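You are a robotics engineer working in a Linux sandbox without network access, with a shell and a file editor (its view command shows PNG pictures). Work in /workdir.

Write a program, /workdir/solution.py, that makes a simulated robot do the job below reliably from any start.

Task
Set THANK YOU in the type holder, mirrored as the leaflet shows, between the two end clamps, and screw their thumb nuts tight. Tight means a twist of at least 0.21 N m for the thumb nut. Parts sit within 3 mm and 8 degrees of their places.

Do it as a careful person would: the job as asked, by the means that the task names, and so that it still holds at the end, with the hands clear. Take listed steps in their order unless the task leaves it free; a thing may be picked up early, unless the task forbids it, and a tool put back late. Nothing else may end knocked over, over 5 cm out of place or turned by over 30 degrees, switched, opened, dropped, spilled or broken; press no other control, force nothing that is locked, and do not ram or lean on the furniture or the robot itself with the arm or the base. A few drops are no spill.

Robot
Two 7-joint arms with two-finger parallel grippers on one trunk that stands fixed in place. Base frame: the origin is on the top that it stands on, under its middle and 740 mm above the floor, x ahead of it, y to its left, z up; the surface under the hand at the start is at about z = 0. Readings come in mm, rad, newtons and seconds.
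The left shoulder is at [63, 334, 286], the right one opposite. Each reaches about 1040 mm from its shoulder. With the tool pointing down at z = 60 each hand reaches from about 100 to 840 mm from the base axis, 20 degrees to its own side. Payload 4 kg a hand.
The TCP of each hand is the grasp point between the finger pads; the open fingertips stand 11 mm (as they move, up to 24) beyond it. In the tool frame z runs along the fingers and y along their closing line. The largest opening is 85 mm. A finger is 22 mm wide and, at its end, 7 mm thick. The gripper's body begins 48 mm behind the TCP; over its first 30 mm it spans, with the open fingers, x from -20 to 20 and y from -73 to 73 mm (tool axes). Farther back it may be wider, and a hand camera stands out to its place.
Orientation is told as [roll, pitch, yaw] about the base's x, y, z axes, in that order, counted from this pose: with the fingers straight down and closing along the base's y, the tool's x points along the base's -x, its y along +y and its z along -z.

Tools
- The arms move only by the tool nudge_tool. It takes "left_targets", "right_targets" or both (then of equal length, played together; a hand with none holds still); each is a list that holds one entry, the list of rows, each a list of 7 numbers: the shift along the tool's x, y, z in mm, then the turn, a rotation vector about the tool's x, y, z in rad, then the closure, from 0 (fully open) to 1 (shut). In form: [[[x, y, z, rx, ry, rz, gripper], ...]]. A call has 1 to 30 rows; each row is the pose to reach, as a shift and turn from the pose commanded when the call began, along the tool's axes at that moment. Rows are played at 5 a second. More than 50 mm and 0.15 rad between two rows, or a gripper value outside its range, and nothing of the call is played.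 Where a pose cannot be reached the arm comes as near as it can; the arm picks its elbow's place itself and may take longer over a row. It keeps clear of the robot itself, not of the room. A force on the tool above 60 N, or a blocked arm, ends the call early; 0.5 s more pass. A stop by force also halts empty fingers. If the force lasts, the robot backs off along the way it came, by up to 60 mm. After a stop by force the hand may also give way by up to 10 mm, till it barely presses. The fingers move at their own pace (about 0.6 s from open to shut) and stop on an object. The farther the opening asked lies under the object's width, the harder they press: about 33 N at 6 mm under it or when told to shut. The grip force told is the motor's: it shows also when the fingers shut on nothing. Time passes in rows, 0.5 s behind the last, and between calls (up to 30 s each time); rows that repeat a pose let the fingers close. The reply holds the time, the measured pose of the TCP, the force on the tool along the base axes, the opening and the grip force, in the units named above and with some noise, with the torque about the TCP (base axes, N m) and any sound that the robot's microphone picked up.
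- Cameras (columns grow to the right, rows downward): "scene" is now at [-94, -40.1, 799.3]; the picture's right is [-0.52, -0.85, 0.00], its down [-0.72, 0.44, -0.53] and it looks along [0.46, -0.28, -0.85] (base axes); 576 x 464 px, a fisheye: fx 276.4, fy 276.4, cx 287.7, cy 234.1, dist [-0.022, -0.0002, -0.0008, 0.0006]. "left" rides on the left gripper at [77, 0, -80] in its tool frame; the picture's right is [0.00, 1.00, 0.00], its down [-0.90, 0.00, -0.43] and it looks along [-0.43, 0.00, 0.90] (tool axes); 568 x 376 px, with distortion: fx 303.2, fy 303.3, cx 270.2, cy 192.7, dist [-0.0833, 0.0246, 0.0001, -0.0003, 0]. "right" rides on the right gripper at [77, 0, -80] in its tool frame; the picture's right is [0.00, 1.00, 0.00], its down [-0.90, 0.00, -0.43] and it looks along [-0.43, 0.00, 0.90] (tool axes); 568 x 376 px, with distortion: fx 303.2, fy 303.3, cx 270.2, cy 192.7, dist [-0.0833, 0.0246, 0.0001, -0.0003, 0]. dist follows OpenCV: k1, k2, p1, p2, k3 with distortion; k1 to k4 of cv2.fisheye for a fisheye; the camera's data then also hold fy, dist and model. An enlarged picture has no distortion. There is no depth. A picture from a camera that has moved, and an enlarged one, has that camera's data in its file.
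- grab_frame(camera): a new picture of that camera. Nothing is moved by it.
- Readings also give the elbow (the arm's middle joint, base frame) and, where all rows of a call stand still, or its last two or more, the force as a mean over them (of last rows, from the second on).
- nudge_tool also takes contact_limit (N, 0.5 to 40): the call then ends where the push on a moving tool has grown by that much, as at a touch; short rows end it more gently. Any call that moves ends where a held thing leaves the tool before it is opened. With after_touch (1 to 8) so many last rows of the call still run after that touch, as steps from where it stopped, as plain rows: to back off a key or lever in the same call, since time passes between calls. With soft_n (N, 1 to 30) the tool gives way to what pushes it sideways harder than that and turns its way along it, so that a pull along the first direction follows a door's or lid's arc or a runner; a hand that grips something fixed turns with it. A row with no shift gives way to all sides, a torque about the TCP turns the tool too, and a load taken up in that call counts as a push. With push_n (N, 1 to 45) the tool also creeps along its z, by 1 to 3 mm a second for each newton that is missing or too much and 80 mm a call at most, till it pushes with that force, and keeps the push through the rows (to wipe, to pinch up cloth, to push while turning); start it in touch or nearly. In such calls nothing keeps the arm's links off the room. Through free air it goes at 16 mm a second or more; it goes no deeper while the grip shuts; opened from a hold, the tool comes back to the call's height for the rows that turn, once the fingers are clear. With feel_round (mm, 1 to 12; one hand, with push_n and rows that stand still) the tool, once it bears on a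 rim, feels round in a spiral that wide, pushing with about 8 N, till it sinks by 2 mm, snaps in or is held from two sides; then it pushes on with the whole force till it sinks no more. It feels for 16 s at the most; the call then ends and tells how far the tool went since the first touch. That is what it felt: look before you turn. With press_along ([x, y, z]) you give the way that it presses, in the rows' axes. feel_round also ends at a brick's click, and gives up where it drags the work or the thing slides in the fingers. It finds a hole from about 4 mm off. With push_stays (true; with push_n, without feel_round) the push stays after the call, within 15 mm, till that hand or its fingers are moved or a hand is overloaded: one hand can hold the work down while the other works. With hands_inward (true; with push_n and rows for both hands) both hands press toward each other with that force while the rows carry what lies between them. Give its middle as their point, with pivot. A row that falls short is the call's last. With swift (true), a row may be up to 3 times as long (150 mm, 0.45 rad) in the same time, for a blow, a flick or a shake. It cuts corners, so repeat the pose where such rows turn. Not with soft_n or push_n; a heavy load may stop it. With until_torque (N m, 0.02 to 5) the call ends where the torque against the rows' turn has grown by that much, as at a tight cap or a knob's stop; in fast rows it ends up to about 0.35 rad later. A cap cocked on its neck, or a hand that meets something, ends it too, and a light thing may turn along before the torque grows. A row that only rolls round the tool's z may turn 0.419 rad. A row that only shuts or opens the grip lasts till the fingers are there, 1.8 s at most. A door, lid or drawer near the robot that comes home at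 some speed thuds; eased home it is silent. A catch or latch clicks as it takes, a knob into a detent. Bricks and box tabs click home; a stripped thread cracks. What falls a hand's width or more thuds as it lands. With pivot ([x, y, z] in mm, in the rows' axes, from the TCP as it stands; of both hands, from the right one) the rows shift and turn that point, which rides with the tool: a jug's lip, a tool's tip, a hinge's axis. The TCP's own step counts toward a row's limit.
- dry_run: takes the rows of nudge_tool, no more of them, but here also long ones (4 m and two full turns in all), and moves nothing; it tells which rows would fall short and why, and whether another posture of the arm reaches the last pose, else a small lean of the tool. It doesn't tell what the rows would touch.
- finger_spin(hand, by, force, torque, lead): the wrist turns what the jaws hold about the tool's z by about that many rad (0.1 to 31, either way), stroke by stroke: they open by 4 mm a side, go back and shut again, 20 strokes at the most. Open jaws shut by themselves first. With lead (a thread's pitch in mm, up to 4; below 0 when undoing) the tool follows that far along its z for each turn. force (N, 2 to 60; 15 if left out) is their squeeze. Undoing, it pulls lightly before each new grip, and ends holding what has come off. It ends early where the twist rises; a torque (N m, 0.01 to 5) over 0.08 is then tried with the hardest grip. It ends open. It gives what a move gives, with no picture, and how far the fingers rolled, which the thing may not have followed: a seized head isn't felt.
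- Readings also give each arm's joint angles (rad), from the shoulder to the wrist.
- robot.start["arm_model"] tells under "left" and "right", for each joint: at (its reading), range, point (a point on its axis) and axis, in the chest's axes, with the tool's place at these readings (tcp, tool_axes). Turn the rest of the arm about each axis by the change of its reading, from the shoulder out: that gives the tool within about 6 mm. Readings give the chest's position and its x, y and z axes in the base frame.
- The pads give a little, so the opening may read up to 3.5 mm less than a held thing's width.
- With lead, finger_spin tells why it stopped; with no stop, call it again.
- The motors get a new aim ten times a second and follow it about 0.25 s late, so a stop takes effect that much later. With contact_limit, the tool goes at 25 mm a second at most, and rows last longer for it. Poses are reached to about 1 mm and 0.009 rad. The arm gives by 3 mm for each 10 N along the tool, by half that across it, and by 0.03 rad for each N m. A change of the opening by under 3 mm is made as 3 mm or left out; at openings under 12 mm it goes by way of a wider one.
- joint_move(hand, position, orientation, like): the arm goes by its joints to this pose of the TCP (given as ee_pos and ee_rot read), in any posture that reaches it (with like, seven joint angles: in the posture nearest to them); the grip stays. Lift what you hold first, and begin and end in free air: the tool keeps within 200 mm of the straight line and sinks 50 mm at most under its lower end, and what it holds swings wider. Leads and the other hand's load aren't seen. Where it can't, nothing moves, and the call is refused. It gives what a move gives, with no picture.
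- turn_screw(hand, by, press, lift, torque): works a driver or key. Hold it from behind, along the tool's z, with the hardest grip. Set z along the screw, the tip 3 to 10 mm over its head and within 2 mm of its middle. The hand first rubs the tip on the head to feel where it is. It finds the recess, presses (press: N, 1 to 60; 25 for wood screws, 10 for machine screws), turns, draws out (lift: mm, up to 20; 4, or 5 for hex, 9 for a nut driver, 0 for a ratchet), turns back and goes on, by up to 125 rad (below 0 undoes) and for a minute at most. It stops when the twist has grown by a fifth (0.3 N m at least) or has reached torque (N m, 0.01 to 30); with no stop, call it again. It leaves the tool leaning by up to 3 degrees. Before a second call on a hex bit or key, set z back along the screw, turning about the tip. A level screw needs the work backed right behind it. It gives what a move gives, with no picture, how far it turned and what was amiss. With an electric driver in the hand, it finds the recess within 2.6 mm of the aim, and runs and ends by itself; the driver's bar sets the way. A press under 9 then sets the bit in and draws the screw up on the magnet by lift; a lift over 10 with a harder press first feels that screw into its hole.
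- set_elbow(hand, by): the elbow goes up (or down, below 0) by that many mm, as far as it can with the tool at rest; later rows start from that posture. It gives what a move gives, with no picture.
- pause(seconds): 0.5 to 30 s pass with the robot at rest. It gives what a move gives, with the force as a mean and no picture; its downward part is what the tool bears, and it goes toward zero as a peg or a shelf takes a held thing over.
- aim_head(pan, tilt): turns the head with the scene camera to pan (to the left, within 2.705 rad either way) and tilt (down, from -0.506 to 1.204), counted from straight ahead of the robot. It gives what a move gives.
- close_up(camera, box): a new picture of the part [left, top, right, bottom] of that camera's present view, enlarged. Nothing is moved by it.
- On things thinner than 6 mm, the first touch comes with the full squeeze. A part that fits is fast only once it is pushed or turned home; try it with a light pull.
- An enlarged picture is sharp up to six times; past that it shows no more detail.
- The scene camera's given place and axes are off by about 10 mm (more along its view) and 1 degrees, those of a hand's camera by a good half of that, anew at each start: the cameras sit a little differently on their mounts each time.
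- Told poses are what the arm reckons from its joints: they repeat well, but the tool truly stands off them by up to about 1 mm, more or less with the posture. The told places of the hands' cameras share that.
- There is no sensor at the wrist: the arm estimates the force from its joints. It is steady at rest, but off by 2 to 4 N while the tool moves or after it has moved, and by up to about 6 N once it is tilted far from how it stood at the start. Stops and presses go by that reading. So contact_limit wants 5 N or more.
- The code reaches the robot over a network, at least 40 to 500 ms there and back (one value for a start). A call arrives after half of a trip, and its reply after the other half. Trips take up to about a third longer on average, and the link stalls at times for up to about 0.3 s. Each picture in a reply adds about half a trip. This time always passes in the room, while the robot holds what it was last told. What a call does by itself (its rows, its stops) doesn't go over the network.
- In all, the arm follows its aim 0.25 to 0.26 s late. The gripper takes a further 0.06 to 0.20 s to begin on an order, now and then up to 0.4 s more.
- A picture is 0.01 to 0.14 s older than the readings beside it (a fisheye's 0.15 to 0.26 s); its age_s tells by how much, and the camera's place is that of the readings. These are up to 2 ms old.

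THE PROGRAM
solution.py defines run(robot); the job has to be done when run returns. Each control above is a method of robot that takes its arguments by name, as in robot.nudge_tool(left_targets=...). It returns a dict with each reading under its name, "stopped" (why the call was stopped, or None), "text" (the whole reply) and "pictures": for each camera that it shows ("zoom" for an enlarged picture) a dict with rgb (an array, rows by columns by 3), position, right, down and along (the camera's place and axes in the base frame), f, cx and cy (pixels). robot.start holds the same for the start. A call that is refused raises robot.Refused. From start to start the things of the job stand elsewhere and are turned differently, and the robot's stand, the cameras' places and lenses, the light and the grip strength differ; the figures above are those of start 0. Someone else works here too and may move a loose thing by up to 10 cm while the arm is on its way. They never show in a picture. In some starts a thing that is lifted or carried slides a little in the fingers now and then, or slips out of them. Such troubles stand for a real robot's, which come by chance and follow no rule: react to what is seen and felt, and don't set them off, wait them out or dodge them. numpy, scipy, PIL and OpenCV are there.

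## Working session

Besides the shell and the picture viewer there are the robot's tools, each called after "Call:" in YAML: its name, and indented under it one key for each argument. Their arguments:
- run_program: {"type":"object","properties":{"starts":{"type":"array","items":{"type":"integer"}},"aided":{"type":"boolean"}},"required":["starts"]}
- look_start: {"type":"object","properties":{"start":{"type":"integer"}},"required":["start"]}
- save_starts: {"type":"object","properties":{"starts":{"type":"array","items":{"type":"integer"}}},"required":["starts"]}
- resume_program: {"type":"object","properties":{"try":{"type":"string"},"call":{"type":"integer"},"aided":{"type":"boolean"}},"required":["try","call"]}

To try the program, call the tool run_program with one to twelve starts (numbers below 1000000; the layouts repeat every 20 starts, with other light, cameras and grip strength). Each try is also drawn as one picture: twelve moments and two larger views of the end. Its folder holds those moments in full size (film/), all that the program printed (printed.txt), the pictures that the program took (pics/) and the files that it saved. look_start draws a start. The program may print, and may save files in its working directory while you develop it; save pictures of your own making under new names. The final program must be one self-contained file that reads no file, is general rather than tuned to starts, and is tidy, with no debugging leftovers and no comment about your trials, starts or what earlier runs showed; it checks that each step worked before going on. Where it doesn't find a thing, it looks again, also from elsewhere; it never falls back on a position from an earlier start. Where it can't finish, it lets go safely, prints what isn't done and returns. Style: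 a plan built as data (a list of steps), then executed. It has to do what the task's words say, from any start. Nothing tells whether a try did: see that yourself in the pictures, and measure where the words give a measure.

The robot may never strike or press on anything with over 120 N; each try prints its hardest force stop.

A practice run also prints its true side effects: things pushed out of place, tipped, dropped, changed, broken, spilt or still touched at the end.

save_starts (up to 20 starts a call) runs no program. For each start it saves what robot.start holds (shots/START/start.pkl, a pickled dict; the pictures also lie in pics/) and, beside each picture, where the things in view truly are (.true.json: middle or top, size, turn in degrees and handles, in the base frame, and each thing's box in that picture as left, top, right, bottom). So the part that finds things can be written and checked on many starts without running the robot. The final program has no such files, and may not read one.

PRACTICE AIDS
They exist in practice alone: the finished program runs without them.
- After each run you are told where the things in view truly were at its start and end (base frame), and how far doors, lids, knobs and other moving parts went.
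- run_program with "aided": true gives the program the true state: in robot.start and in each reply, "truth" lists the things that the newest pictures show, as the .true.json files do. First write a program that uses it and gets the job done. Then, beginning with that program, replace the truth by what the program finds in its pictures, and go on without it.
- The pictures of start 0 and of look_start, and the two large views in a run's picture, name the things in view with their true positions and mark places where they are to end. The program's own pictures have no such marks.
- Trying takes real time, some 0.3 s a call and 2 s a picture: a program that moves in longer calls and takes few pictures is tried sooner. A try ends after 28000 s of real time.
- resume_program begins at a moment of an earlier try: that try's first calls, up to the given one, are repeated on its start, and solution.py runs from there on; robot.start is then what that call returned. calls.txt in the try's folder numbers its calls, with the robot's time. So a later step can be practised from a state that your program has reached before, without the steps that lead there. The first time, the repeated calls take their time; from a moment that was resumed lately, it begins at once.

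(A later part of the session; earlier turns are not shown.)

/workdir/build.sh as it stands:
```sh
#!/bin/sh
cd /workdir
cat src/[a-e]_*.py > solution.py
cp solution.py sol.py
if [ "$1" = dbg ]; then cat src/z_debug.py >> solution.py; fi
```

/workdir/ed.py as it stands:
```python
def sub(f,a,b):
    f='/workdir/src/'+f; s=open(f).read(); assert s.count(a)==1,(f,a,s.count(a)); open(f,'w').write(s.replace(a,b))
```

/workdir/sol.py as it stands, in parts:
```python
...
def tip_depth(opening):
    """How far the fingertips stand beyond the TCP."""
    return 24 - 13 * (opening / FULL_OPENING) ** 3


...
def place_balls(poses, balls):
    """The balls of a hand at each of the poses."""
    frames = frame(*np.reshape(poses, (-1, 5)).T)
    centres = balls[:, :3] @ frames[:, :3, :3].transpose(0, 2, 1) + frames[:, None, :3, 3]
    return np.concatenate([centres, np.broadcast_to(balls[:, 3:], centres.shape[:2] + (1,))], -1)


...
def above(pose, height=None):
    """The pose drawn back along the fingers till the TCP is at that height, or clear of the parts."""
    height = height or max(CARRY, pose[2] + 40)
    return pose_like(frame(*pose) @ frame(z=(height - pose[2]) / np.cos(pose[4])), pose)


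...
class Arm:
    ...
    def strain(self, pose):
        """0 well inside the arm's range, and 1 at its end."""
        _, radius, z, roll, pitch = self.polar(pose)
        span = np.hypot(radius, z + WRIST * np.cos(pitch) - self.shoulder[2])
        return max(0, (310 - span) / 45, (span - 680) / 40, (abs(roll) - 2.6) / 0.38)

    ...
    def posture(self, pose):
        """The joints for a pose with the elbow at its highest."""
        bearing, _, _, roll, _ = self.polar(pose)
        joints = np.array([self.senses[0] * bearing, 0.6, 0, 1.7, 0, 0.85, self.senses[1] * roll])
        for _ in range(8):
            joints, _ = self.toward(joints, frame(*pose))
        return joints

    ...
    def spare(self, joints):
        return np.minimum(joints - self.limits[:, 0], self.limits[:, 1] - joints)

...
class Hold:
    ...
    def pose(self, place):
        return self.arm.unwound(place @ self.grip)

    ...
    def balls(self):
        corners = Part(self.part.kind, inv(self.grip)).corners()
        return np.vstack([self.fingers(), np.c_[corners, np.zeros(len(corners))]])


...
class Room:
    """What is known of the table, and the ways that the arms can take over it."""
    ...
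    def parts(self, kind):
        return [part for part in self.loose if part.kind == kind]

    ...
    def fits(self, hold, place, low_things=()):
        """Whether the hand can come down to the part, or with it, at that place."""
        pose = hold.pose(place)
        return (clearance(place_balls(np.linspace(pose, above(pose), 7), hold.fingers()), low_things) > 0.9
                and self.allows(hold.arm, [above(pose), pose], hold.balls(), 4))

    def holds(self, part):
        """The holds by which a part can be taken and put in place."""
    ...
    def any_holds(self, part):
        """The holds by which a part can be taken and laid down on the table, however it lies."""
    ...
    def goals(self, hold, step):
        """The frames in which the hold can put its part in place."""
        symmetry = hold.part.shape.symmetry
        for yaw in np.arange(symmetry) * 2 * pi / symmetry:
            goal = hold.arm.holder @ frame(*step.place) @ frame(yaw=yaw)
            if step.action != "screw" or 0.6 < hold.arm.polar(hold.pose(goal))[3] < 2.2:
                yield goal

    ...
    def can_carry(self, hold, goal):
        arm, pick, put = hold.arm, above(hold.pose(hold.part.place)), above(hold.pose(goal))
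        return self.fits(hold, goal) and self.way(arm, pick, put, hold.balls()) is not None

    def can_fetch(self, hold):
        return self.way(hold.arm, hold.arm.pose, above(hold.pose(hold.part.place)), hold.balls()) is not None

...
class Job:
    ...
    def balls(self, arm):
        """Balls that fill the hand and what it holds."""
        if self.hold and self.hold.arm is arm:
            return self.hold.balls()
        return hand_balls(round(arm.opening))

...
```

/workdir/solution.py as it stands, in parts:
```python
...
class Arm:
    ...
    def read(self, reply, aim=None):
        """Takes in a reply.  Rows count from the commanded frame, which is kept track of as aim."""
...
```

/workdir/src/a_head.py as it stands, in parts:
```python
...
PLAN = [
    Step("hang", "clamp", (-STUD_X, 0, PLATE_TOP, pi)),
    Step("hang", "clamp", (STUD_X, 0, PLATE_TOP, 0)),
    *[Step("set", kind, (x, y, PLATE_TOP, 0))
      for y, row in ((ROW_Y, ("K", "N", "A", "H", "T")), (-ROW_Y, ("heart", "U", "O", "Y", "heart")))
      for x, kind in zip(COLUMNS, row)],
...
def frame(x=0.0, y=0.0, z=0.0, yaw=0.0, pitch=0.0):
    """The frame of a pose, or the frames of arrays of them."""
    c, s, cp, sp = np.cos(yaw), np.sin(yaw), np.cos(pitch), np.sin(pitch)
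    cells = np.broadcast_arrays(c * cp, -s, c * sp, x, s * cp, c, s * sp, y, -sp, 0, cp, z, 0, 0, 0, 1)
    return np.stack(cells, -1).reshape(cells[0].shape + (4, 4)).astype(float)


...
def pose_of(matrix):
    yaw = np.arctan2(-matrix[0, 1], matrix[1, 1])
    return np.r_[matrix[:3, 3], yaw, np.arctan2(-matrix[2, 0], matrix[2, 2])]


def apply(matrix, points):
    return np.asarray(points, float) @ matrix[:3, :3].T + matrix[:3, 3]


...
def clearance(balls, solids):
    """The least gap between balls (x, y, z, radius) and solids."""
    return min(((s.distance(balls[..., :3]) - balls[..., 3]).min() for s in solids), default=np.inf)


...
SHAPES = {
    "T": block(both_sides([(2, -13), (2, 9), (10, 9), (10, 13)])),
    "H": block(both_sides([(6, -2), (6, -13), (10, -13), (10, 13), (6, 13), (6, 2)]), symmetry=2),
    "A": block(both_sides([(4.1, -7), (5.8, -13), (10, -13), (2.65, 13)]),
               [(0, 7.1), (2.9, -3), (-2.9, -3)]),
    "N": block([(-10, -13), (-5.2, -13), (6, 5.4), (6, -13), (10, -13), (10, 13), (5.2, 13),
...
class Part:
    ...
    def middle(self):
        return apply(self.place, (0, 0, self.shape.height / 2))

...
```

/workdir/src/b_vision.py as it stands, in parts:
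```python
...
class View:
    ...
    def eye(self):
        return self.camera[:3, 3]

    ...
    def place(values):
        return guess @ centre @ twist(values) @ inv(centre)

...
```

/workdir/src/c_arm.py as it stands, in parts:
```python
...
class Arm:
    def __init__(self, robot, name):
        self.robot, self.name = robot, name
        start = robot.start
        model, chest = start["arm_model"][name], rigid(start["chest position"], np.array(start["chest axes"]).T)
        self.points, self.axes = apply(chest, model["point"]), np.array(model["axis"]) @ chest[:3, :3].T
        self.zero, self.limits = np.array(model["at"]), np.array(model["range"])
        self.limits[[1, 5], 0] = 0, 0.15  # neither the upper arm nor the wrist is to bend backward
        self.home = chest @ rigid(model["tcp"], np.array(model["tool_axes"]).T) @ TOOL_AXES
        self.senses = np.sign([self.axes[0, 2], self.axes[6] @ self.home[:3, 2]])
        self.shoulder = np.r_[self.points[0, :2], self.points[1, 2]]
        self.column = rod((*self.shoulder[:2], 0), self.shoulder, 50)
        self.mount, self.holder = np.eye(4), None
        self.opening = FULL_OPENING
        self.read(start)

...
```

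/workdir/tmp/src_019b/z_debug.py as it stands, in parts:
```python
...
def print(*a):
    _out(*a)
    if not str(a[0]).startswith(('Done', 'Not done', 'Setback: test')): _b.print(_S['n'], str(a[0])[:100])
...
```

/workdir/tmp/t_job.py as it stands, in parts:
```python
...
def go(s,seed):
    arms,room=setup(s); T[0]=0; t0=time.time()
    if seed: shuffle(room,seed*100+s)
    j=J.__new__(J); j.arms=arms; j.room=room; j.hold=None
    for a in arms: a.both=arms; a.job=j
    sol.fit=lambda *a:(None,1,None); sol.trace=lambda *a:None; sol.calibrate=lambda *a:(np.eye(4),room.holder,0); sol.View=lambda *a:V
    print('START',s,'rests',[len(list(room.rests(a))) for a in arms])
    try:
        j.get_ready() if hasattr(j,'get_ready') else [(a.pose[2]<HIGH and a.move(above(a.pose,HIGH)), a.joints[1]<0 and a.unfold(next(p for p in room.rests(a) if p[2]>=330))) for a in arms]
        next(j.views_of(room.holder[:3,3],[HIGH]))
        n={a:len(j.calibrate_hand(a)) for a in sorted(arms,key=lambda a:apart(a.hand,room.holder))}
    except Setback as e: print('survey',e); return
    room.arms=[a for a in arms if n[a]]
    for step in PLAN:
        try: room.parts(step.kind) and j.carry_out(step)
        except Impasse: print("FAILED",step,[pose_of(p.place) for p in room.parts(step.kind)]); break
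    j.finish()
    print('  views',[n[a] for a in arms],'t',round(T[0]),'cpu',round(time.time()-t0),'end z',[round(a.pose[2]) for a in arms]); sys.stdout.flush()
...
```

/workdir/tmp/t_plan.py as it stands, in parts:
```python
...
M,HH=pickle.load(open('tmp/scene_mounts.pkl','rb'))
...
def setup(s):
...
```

```bash
cd /workdir && sed -i 's/^_LIMIT = .*/_LIMIT = 2500; _NOSPIN = False; _DROP = 0/' src/z_debug.py && ./build.sh dbg && python3 -c "import ast;ast.parse(open('solution.py').read())" && export OMP_NUM_THREADS=1 && timeout 500 python3 tmp/t_job.py 0 3 8
```

```text
START 3 rests [75, 46]
   examine
Traceback (most recent call last):
  File "/workdir/sol.py", line 1694, in carry_out
    self.attempt(step)
    ~~~~~~~~~~~~^^^^^^
  File "/workdir/sol.py", line 1659, in attempt
    raise Setback(f"there is no way to take the {step.kind}")
sol.Setback: there is no way to take the clamp

During handling of the above exception, another exception occurred:

Traceback (most recent call last):
  File "/workdir/tmp/t_job.py", line 53, in <module>
    for s in sys.argv[2:]: go(int(s),int(sys.argv[1]))
                           ~~^^^^^^^^^^^^^^^^^^^^^^^^^
  File "/workdir/tmp/t_job.py", line 47, in go
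    try: room.parts(step.kind) and j.carry_out(step)
                                   ~~~~~~~~~~~^^^^^^
  File "/workdir/sol.py", line 1695, in carry_out
    except (Setback, self.robot.Refused) as setback:
                     ^^^^^^^^^^
AttributeError: 'J' object has no attribute 'robot'. Did you mean: 'room'?
```

```bash
cd /workdir && export OMP_NUM_THREADS=1 && sed -i 's/j.hold=None$/j.hold=None; j.robot=type("R",(),{"Refused":KeyError})/' tmp/t_job.py && (timeout 560 python3 tmp/t_job.py 0 0 1 2 3 4 5 6 7 8 9 > tmp/o1 2>&1 & timeout 560 python3 tmp/t_job.py 0 10 11 12 13 14 16 17 18 19 > tmp/o2 2>&1; wait); cat tmp/o1 tmp/o2 | uniq -c | cut -c1-150
```

```text
      1 START 0 rests [21, 74]
      1   views [6, 6] t 384 cpu 17 end z [450, 330]
      1 START 1 rests [60, 75]
      1   views [6, 6] t 408 cpu 27 end z [330, 330]
      1 START 2 rests [71, 73]
      1   views [6, 6] t 425 cpu 27 end z [330, 330]
      1 START 10 rests [22, 75]
      1   views [6, 6] t 383 cpu 20 end z [450, 330]
```

```bash
cd /workdir && export OMP_NUM_THREADS=1 && (timeout 100 python3 -u tmp/t_job.py 0 3 > tmp/o1 2>&1 & timeout 100 python3 -u tmp/t_job.py 0 11 > tmp/o2 2>&1; wait); cat tmp/o1 tmp/o2 | uniq -c | cut -c1-150; cat > tmp/t1.py <<'E'
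import sys; sys.path.insert(0,'/workdir/tmp')
from t_plan import *
for s in (3,11):
    arms,room=setup(s)
    for p in room.loose:
        n=len(list(room.holds(p))); m=len(list(room.any_holds(p)))
        if n==0: print(s,p.kind,pose_of(p.place),apply(inv(room.holder),p.middle),[norm(p.middle[:2]-a.shoulder[:2]).round() for a in arms],n,m)
E
python3 tmp/t1.py
```

```text
      1 START 3 rests [75, 46]
      1    examine
      1     Setback: there is no way to take the clamp.
      1 START 11 rests [57, 83]
      1    examine
      1     Setback: there is no way to take the clamp.
      1    examine
      1     Setback: there is no way to take the clamp.
3 H [272. 457.   0.  -3.   0.] [-203.53  -51.89   14.3 ] [np.float64(247.0), np.float64(815.0)] 0 41
11 T [ 167.   -293.      0.     -1.01    0.  ] [  46.4  -158.48   14.3 ] [np.float64(632.0), np.float64(113.0)] 0 18
11 K [ 160.   -345.      0.     -1.15    0.  ] [  98.39 -165.55   14.3 ] [np.float64(682.0), np.float64(101.0)] 0 19
11 Y [ 562.   -479.      0.      1.01    0.  ] [232.93 236.27  14.3 ] [np.float64(952.0), np.float64(524.0)] 0 11
```

```bash
cd /workdir && export OMP_NUM_THREADS=1 && cat > tmp/t1.py <<'E'
import sys; sys.path.insert(0,'/workdir/tmp')
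import t_job
from t_job import *
f=Room.plan
def plan(room,step):
    t0=time.time(); r=f(room,step)
    print(step,'->',r and (r[0].arm.name,r[2]),round(time.time()-t0),[(a.name,a.pose,a.joints) for a in room.arms] if r is None else '',flush=True)
    if r is None:
        for p in room.parts(step.kind):
            hs=list(room.holds(p)); print(pose_of(p.place),[(h.arm.name,h.pose(p.place),room.can_fetch(h)) for h in hs])
        sys.exit()
    return r
Room.plan=plan
go(int(sys.argv[1]),0)
E
timeout 250 python3 -u tmp/t1.py 3 > tmp/o1 & timeout 250 python3 -u tmp/t1.py 11 > tmp/o2; wait; cat tmp/o1 tmp/o2
```

```text
START 3 rests [75, 46]
hang the clamp at x -100, y 0 -> None 51 [('left', array([360.8 , 186.4 , 220.  ,   1.57,   0.  ]), array([-0.37,  0.31, -1.01,  1.96,  0.31,  1.04,  0.79])), ('right', array([ 236.63, -499.67,  135.  ,    0.88,    0.  ]), array([-0.31,  0.16,  0.52,  2.39, -0.14,  0.62, -1.33]))]
[305.27 -15.59   0.    -1.15  -0.  ] [('left', array([305.27, -15.59,  26.13,   5.13,  -0.  ]), True), ('left', array([305.27, -15.59,  26.13,   1.99,  -0.  ]), True), ('right', array([305.27, -15.59,  26.13,   5.13,  -0.  ]), True), ('right', array([305.27, -15.59,  26.13,   1.99,  -0.  ]), True)]
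START 11 rests [57, 83]
hang the clamp at x -100, y 0 -> ('right', True) 0 
hang the clamp at x 100, y 0 -> None 35 [('left', array([473.21, 532.08, 330.  ,   3.2 ,   0.  ]), array([-0.24,  0.36,  0.33,  1.35, -0.12,  1.45,  0.51])), ('right', array([ 325.29, -146.39,   92.  ,    1.57,    0.  ]), array([ 0.8 ,  0.4 ,  0.26,  2.22, -0.2 ,  0.54, -1.96]))]
[153.27  69.47   0.     1.64  -0.  ] [('right', array([153.27,  69.47,  26.13,   1.64,  -0.  ]), True), ('right', array([153.27,  69.47,  26.13,   4.78,  -0.  ]), True)]
```

```bash
cd /workdir && export OMP_NUM_THREADS=1 && cat > tmp/t2.py <<'E'
import sys; sys.path.insert(0,'/workdir/tmp')
from t_plan import *
for s,k in ((3,0),(11,1)):
    arms,room=setup(s); step=PLAN[k]
    print('holder',pose_of(room.holder),'leaflet',pose_of(inv(room.holder)@room.furniture[1].place@frame(0,-155,-125)))
    for p in room.parts('clamp'):
        for h in room.holds(p):
            for g in room.goals(h,step):
                a=h.arm; put=h.pose(g); q=a.posture(above(put))
                print(s,a.name,h.pose(p.place),put,'strain',round(a.strain(put),2),'spare',a.spare(q).min().round(2),'clear',clearance(place_balls([put,above(put)],h.balls()),room.obstacles).round(),'fits',room.fits(h,g),'carry',room.can_carry(h,g))
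E
python3 tmp/t2.py
```

```text
holder [324.55 253.64   0.    -1.57  -0.  ] leaflet [-15.   178.     0.     0.05  -0.  ]
3 left [305.27 -15.59  26.13   5.13  -0.  ] [324.22 353.63  38.13   1.57  -0.  ] strain 0.84 spare 0.15 clear 116.0 fits False carry False
3 left [305.27 -15.59  26.13   1.99  -0.  ] [324.22 353.63  38.13   4.72  -0.  ] strain 0.84 spare 0.15 clear 116.0 fits False carry False
3 right [305.27 -15.59  26.13   5.13  -0.  ] [324.22 353.63  38.13   1.57  -0.  ] strain 1.39 spare 0.03 clear 116.0 fits False carry False
3 right [305.27 -15.59  26.13   1.99  -0.  ] [324.22 353.63  38.13   4.72  -0.  ] strain 1.39 spare 0.09 clear 116.0 fits False carry False
holder [ 325.42 -246.39    0.     -1.57   -0.  ] leaflet [-30.  142.    0.   -0.1  -0. ]
11 right [153.27  69.47  26.13   1.64  -0.  ] [ 325.55 -346.39   38.13    4.71   -0.  ] strain 0.82 spare 0.15 clear 72.0 fits False carry False
11 right [153.27  69.47  26.13   4.78  -0.  ] [ 325.55 -346.39   38.13    1.57   -0.  ] strain 0.82 spare 0.15 clear 72.0 fits False carry False
11 right [ 388.82 -582.66   26.13    1.4    -0.  ] [ 325.55 -346.39   38.13    4.71   -0.  ] strain 0.82 spare 0.15 clear 72.0 fits False carry False
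11 right [ 388.82 -582.66   26.13    4.54   -0.  ] [ 325.55 -346.39   38.13    1.57   -0.  ] strain 0.82 spare 0.15 clear 72.0 fits False carry False
```

```bash
cd /workdir && export OMP_NUM_THREADS=1 && python3 - <<'E'
from ed import sub
sub('c_arm.py','self.limits[[1, 5], 0] = 0, 0.15  #','self.limits[[1, 5], 0] = 0  #')
E
./build.sh dbg; python3 tmp/t2.py | cut -c1-150;  (timeout 540 python3 -u tmp/t_job.py 0 0 1 2 3 4 5 6 7 8 9 > tmp/o1 2>&1 & timeout 540 python3 -u tmp/t_job.py 0 10 11 12 13 14 16 17 18 19 > tmp/o2 2>&1; wait); cat tmp/o1 tmp/o2 | uniq -c | cut -c1-150
```

```text
holder [324.55 253.64   0.    -1.57  -0.  ] leaflet [-15.   178.     0.     0.05  -0.  ]
3 left [305.27 -15.59  26.13   5.13  -0.  ] [324.22 353.63  38.13   1.57  -0.  ] strain 0.84 spare 0.15 clear 116.0 fits True carry True
3 left [305.27 -15.59  26.13   1.99  -0.  ] [324.22 353.63  38.13   4.72  -0.  ] strain 0.84 spare 0.15 clear 116.0 fits True carry True
3 right [305.27 -15.59  26.13   5.13  -0.  ] [324.22 353.63  38.13   1.57  -0.  ] strain 1.39 spare 0.03 clear 116.0 fits False carry False
3 right [305.27 -15.59  26.13   1.99  -0.  ] [324.22 353.63  38.13   4.72  -0.  ] strain 1.39 spare 0.09 clear 116.0 fits False carry False
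holder [ 325.42 -246.39    0.     -1.57   -0.  ] leaflet [-30.  142.    0.   -0.1  -0. ]
11 left [153.27  69.47  26.13   1.64  -0.  ] [ 325.55 -346.39   38.13    4.71   -0.  ] strain 1.23 spare -0.0 clear 72.0 fits False carry False
11 left [153.27  69.47  26.13   4.78  -0.  ] [ 325.55 -346.39   38.13    1.57   -0.  ] strain 1.23 spare -0.01 clear 72.0 fits False carry False
11 right [153.27  69.47  26.13   1.64  -0.  ] [ 325.55 -346.39   38.13    4.71   -0.  ] strain 0.82 spare 0.15 clear 72.0 fits True carry True
11 right [153.27  69.47  26.13   4.78  -0.  ] [ 325.55 -346.39   38.13    1.57   -0.  ] strain 0.82 spare 0.15 clear 72.0 fits True carry True
11 right [ 388.82 -582.66   26.13    1.4    -0.  ] [ 325.55 -346.39   38.13    4.71   -0.  ] strain 0.82 spare 0.15 clear 72.0 fits True carry True
11 right [ 388.82 -582.66   26.13    4.54   -0.  ] [ 325.55 -346.39   38.13    1.57   -0.  ] strain 0.82 spare 0.15 clear 72.0 fits True carry True
      1 START 0 rests [21, 74]
      1   views [6, 6] t 381 cpu 17 end z [330, 330]
      1 START 1 rests [60, 75]
      1   views [6, 6] t 392 cpu 24 end z [330, 330]
      1 START 2 rests [71, 73]
      1   views [6, 6] t 425 cpu 26 end z [330, 330]
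      1 START 3 rests [75, 46]
      1   views [6, 6] t 363 cpu 22 end z [330, 330]
      1 START 4 rests [32, 83]
      1   views [6, 6] t 376 cpu 21 end z [330, 330]
      1 START 5 rests [82, 22]
      1   views [6, 6] t 354 cpu 15 end z [330, 135]
      1 START 6 rests [36, 82]
      1   views [6, 6] t 431 cpu 31 end z [330, 330]
      1 START 7 rests [83, 32]
      1   views [6, 6] t 374 cpu 15 end z [330, 330]
      1 START 8 rests [19, 83]
      1   views [6, 6] t 446 cpu 73 end z [450, 330]
      1 START 9 rests [19, 82]
      1   views [6, 6] t 417 cpu 28 end z [330, 330]
      1 START 10 rests [22, 75]
      1   views [6, 6] t 371 cpu 23 end z [330, 330]
      1 START 11 rests [57, 83]
      1   views [6, 6] t 455 cpu 31 end z [330, 330]
      1 START 12 rests [74, 29]
      1   views [6, 6] t 412 cpu 23 end z [330, 330]
      1 START 13 rests [30, 75]
      1   views [6, 6] t 412 cpu 25 end z [450, 330]
      1 START 14 rests [21, 75]
      1   views [6, 6] t 341 cpu 20 end z [330, 330]
      1 START 16 rests [16, 82]
      1   views [6, 6] t 428 cpu 31 end z [450, 330]
      1 START 17 rests [19, 82]
      1   views [6, 6] t 379 cpu 23 end z [450, 330]
      1 START 18 rests [22, 74]
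      1   views [6, 6] t 386 cpu 24 end z [330, 330]
      1 START 19 rests [56, 83]
      1   views [6, 6] t 483 cpu 45 end z [330, 330]
```

```bash
cd /workdir && export OMP_NUM_THREADS=1 && cat > tmp/t2.py <<'E'
import sys; sys.path.insert(0,'/workdir/tmp')
from t_plan import *
print(np.array(sorted([[s,*pose_of(HH[s])[[0,1,3]]] for s in HH],key=lambda r:r[2])).round(2).tolist())
arms,room=setup(3); room.furniture=[]
def feas(H):
    bad=[]
    for a in arms: a.holder=H
    for step in PLAN:
        sh=SHAPES[step.kind]; ok=False
        for a in arms:
            for line,w,d in sh.grasps:
                if d:
                    h=Hold(a,Part(step.kind,H),line@frame(z=tip_depth(w)-sh.depth),w,np.eye(4))
                    ok=ok or any(room.fits(h,g) for g in room.goals(h,step))
        if not ok: bad.append(step.kind)
    return bad
for x in (300,315,325,400,450,500):
    print(x,[(y,len(feas(frame(x,y,0,-pi/2)))) for y in (0,100,200,230,250,270,290,320,350)],flush=True)
E
python3 tmp/t2.py
```

```text
[[11.0, 325.42, -246.39, -1.57], [10.0, 406.79, -227.21, -0.78], [4.0, 406.19, -226.88, -0.79], [13.0, 405.43, -226.5, -0.78], [14.0, 405.14, -224.58, -0.78], [9.0, 332.83, -224.45, -0.78], [19.0, 275.94, -199.91, -1.57], [0.0, 374.57, -195.37, -0.79], [18.0, 338.5, -160.64, -0.78], [17.0, 337.5, -158.84, -0.78], [6.0, 335.19, -156.33, -0.78], [1.0, 325.35, -147.84, -1.56], [2.0, 325.51, -145.08, -1.57], [16.0, 195.21, -86.55, -0.79], [8.0, 264.8, -85.49, -0.78], [5.0, 334.6, 159.98, -2.36], [12.0, 407.2, 232.54, -2.36], [7.0, 407.48, 233.1, -2.36], [3.0, 324.55, 253.64, -1.57]]
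300 [(0, 0), (100, 0), (200, 0), (230, 0), (250, 2), (270, 2), (290, 2), (320, 2), (350, 3)]
315 [(0, 0), (100, 0), (200, 0), (230, 0), (250, 1), (270, 0), (290, 0), (320, 2), (350, 3)]
325 [(0, 0), (100, 0), (200, 0), (230, 0), (250, 0), (270, 0), (290, 0), (320, 2), (350, 3)]
400 [(0, 0), (100, 0), (200, 0), (230, 0), (250, 0), (270, 0), (290, 0), (320, 0), (350, 0)]
450 [(0, 0), (100, 0), (200, 0), (230, 0), (250, 0), (270, 0), (290, 0), (320, 0), (350, 0)]
500 [(0, 0), (100, 0), (200, 0), (230, 0), (250, 0), (270, 0), (290, 0), (320, 0), (350, 0)]
```

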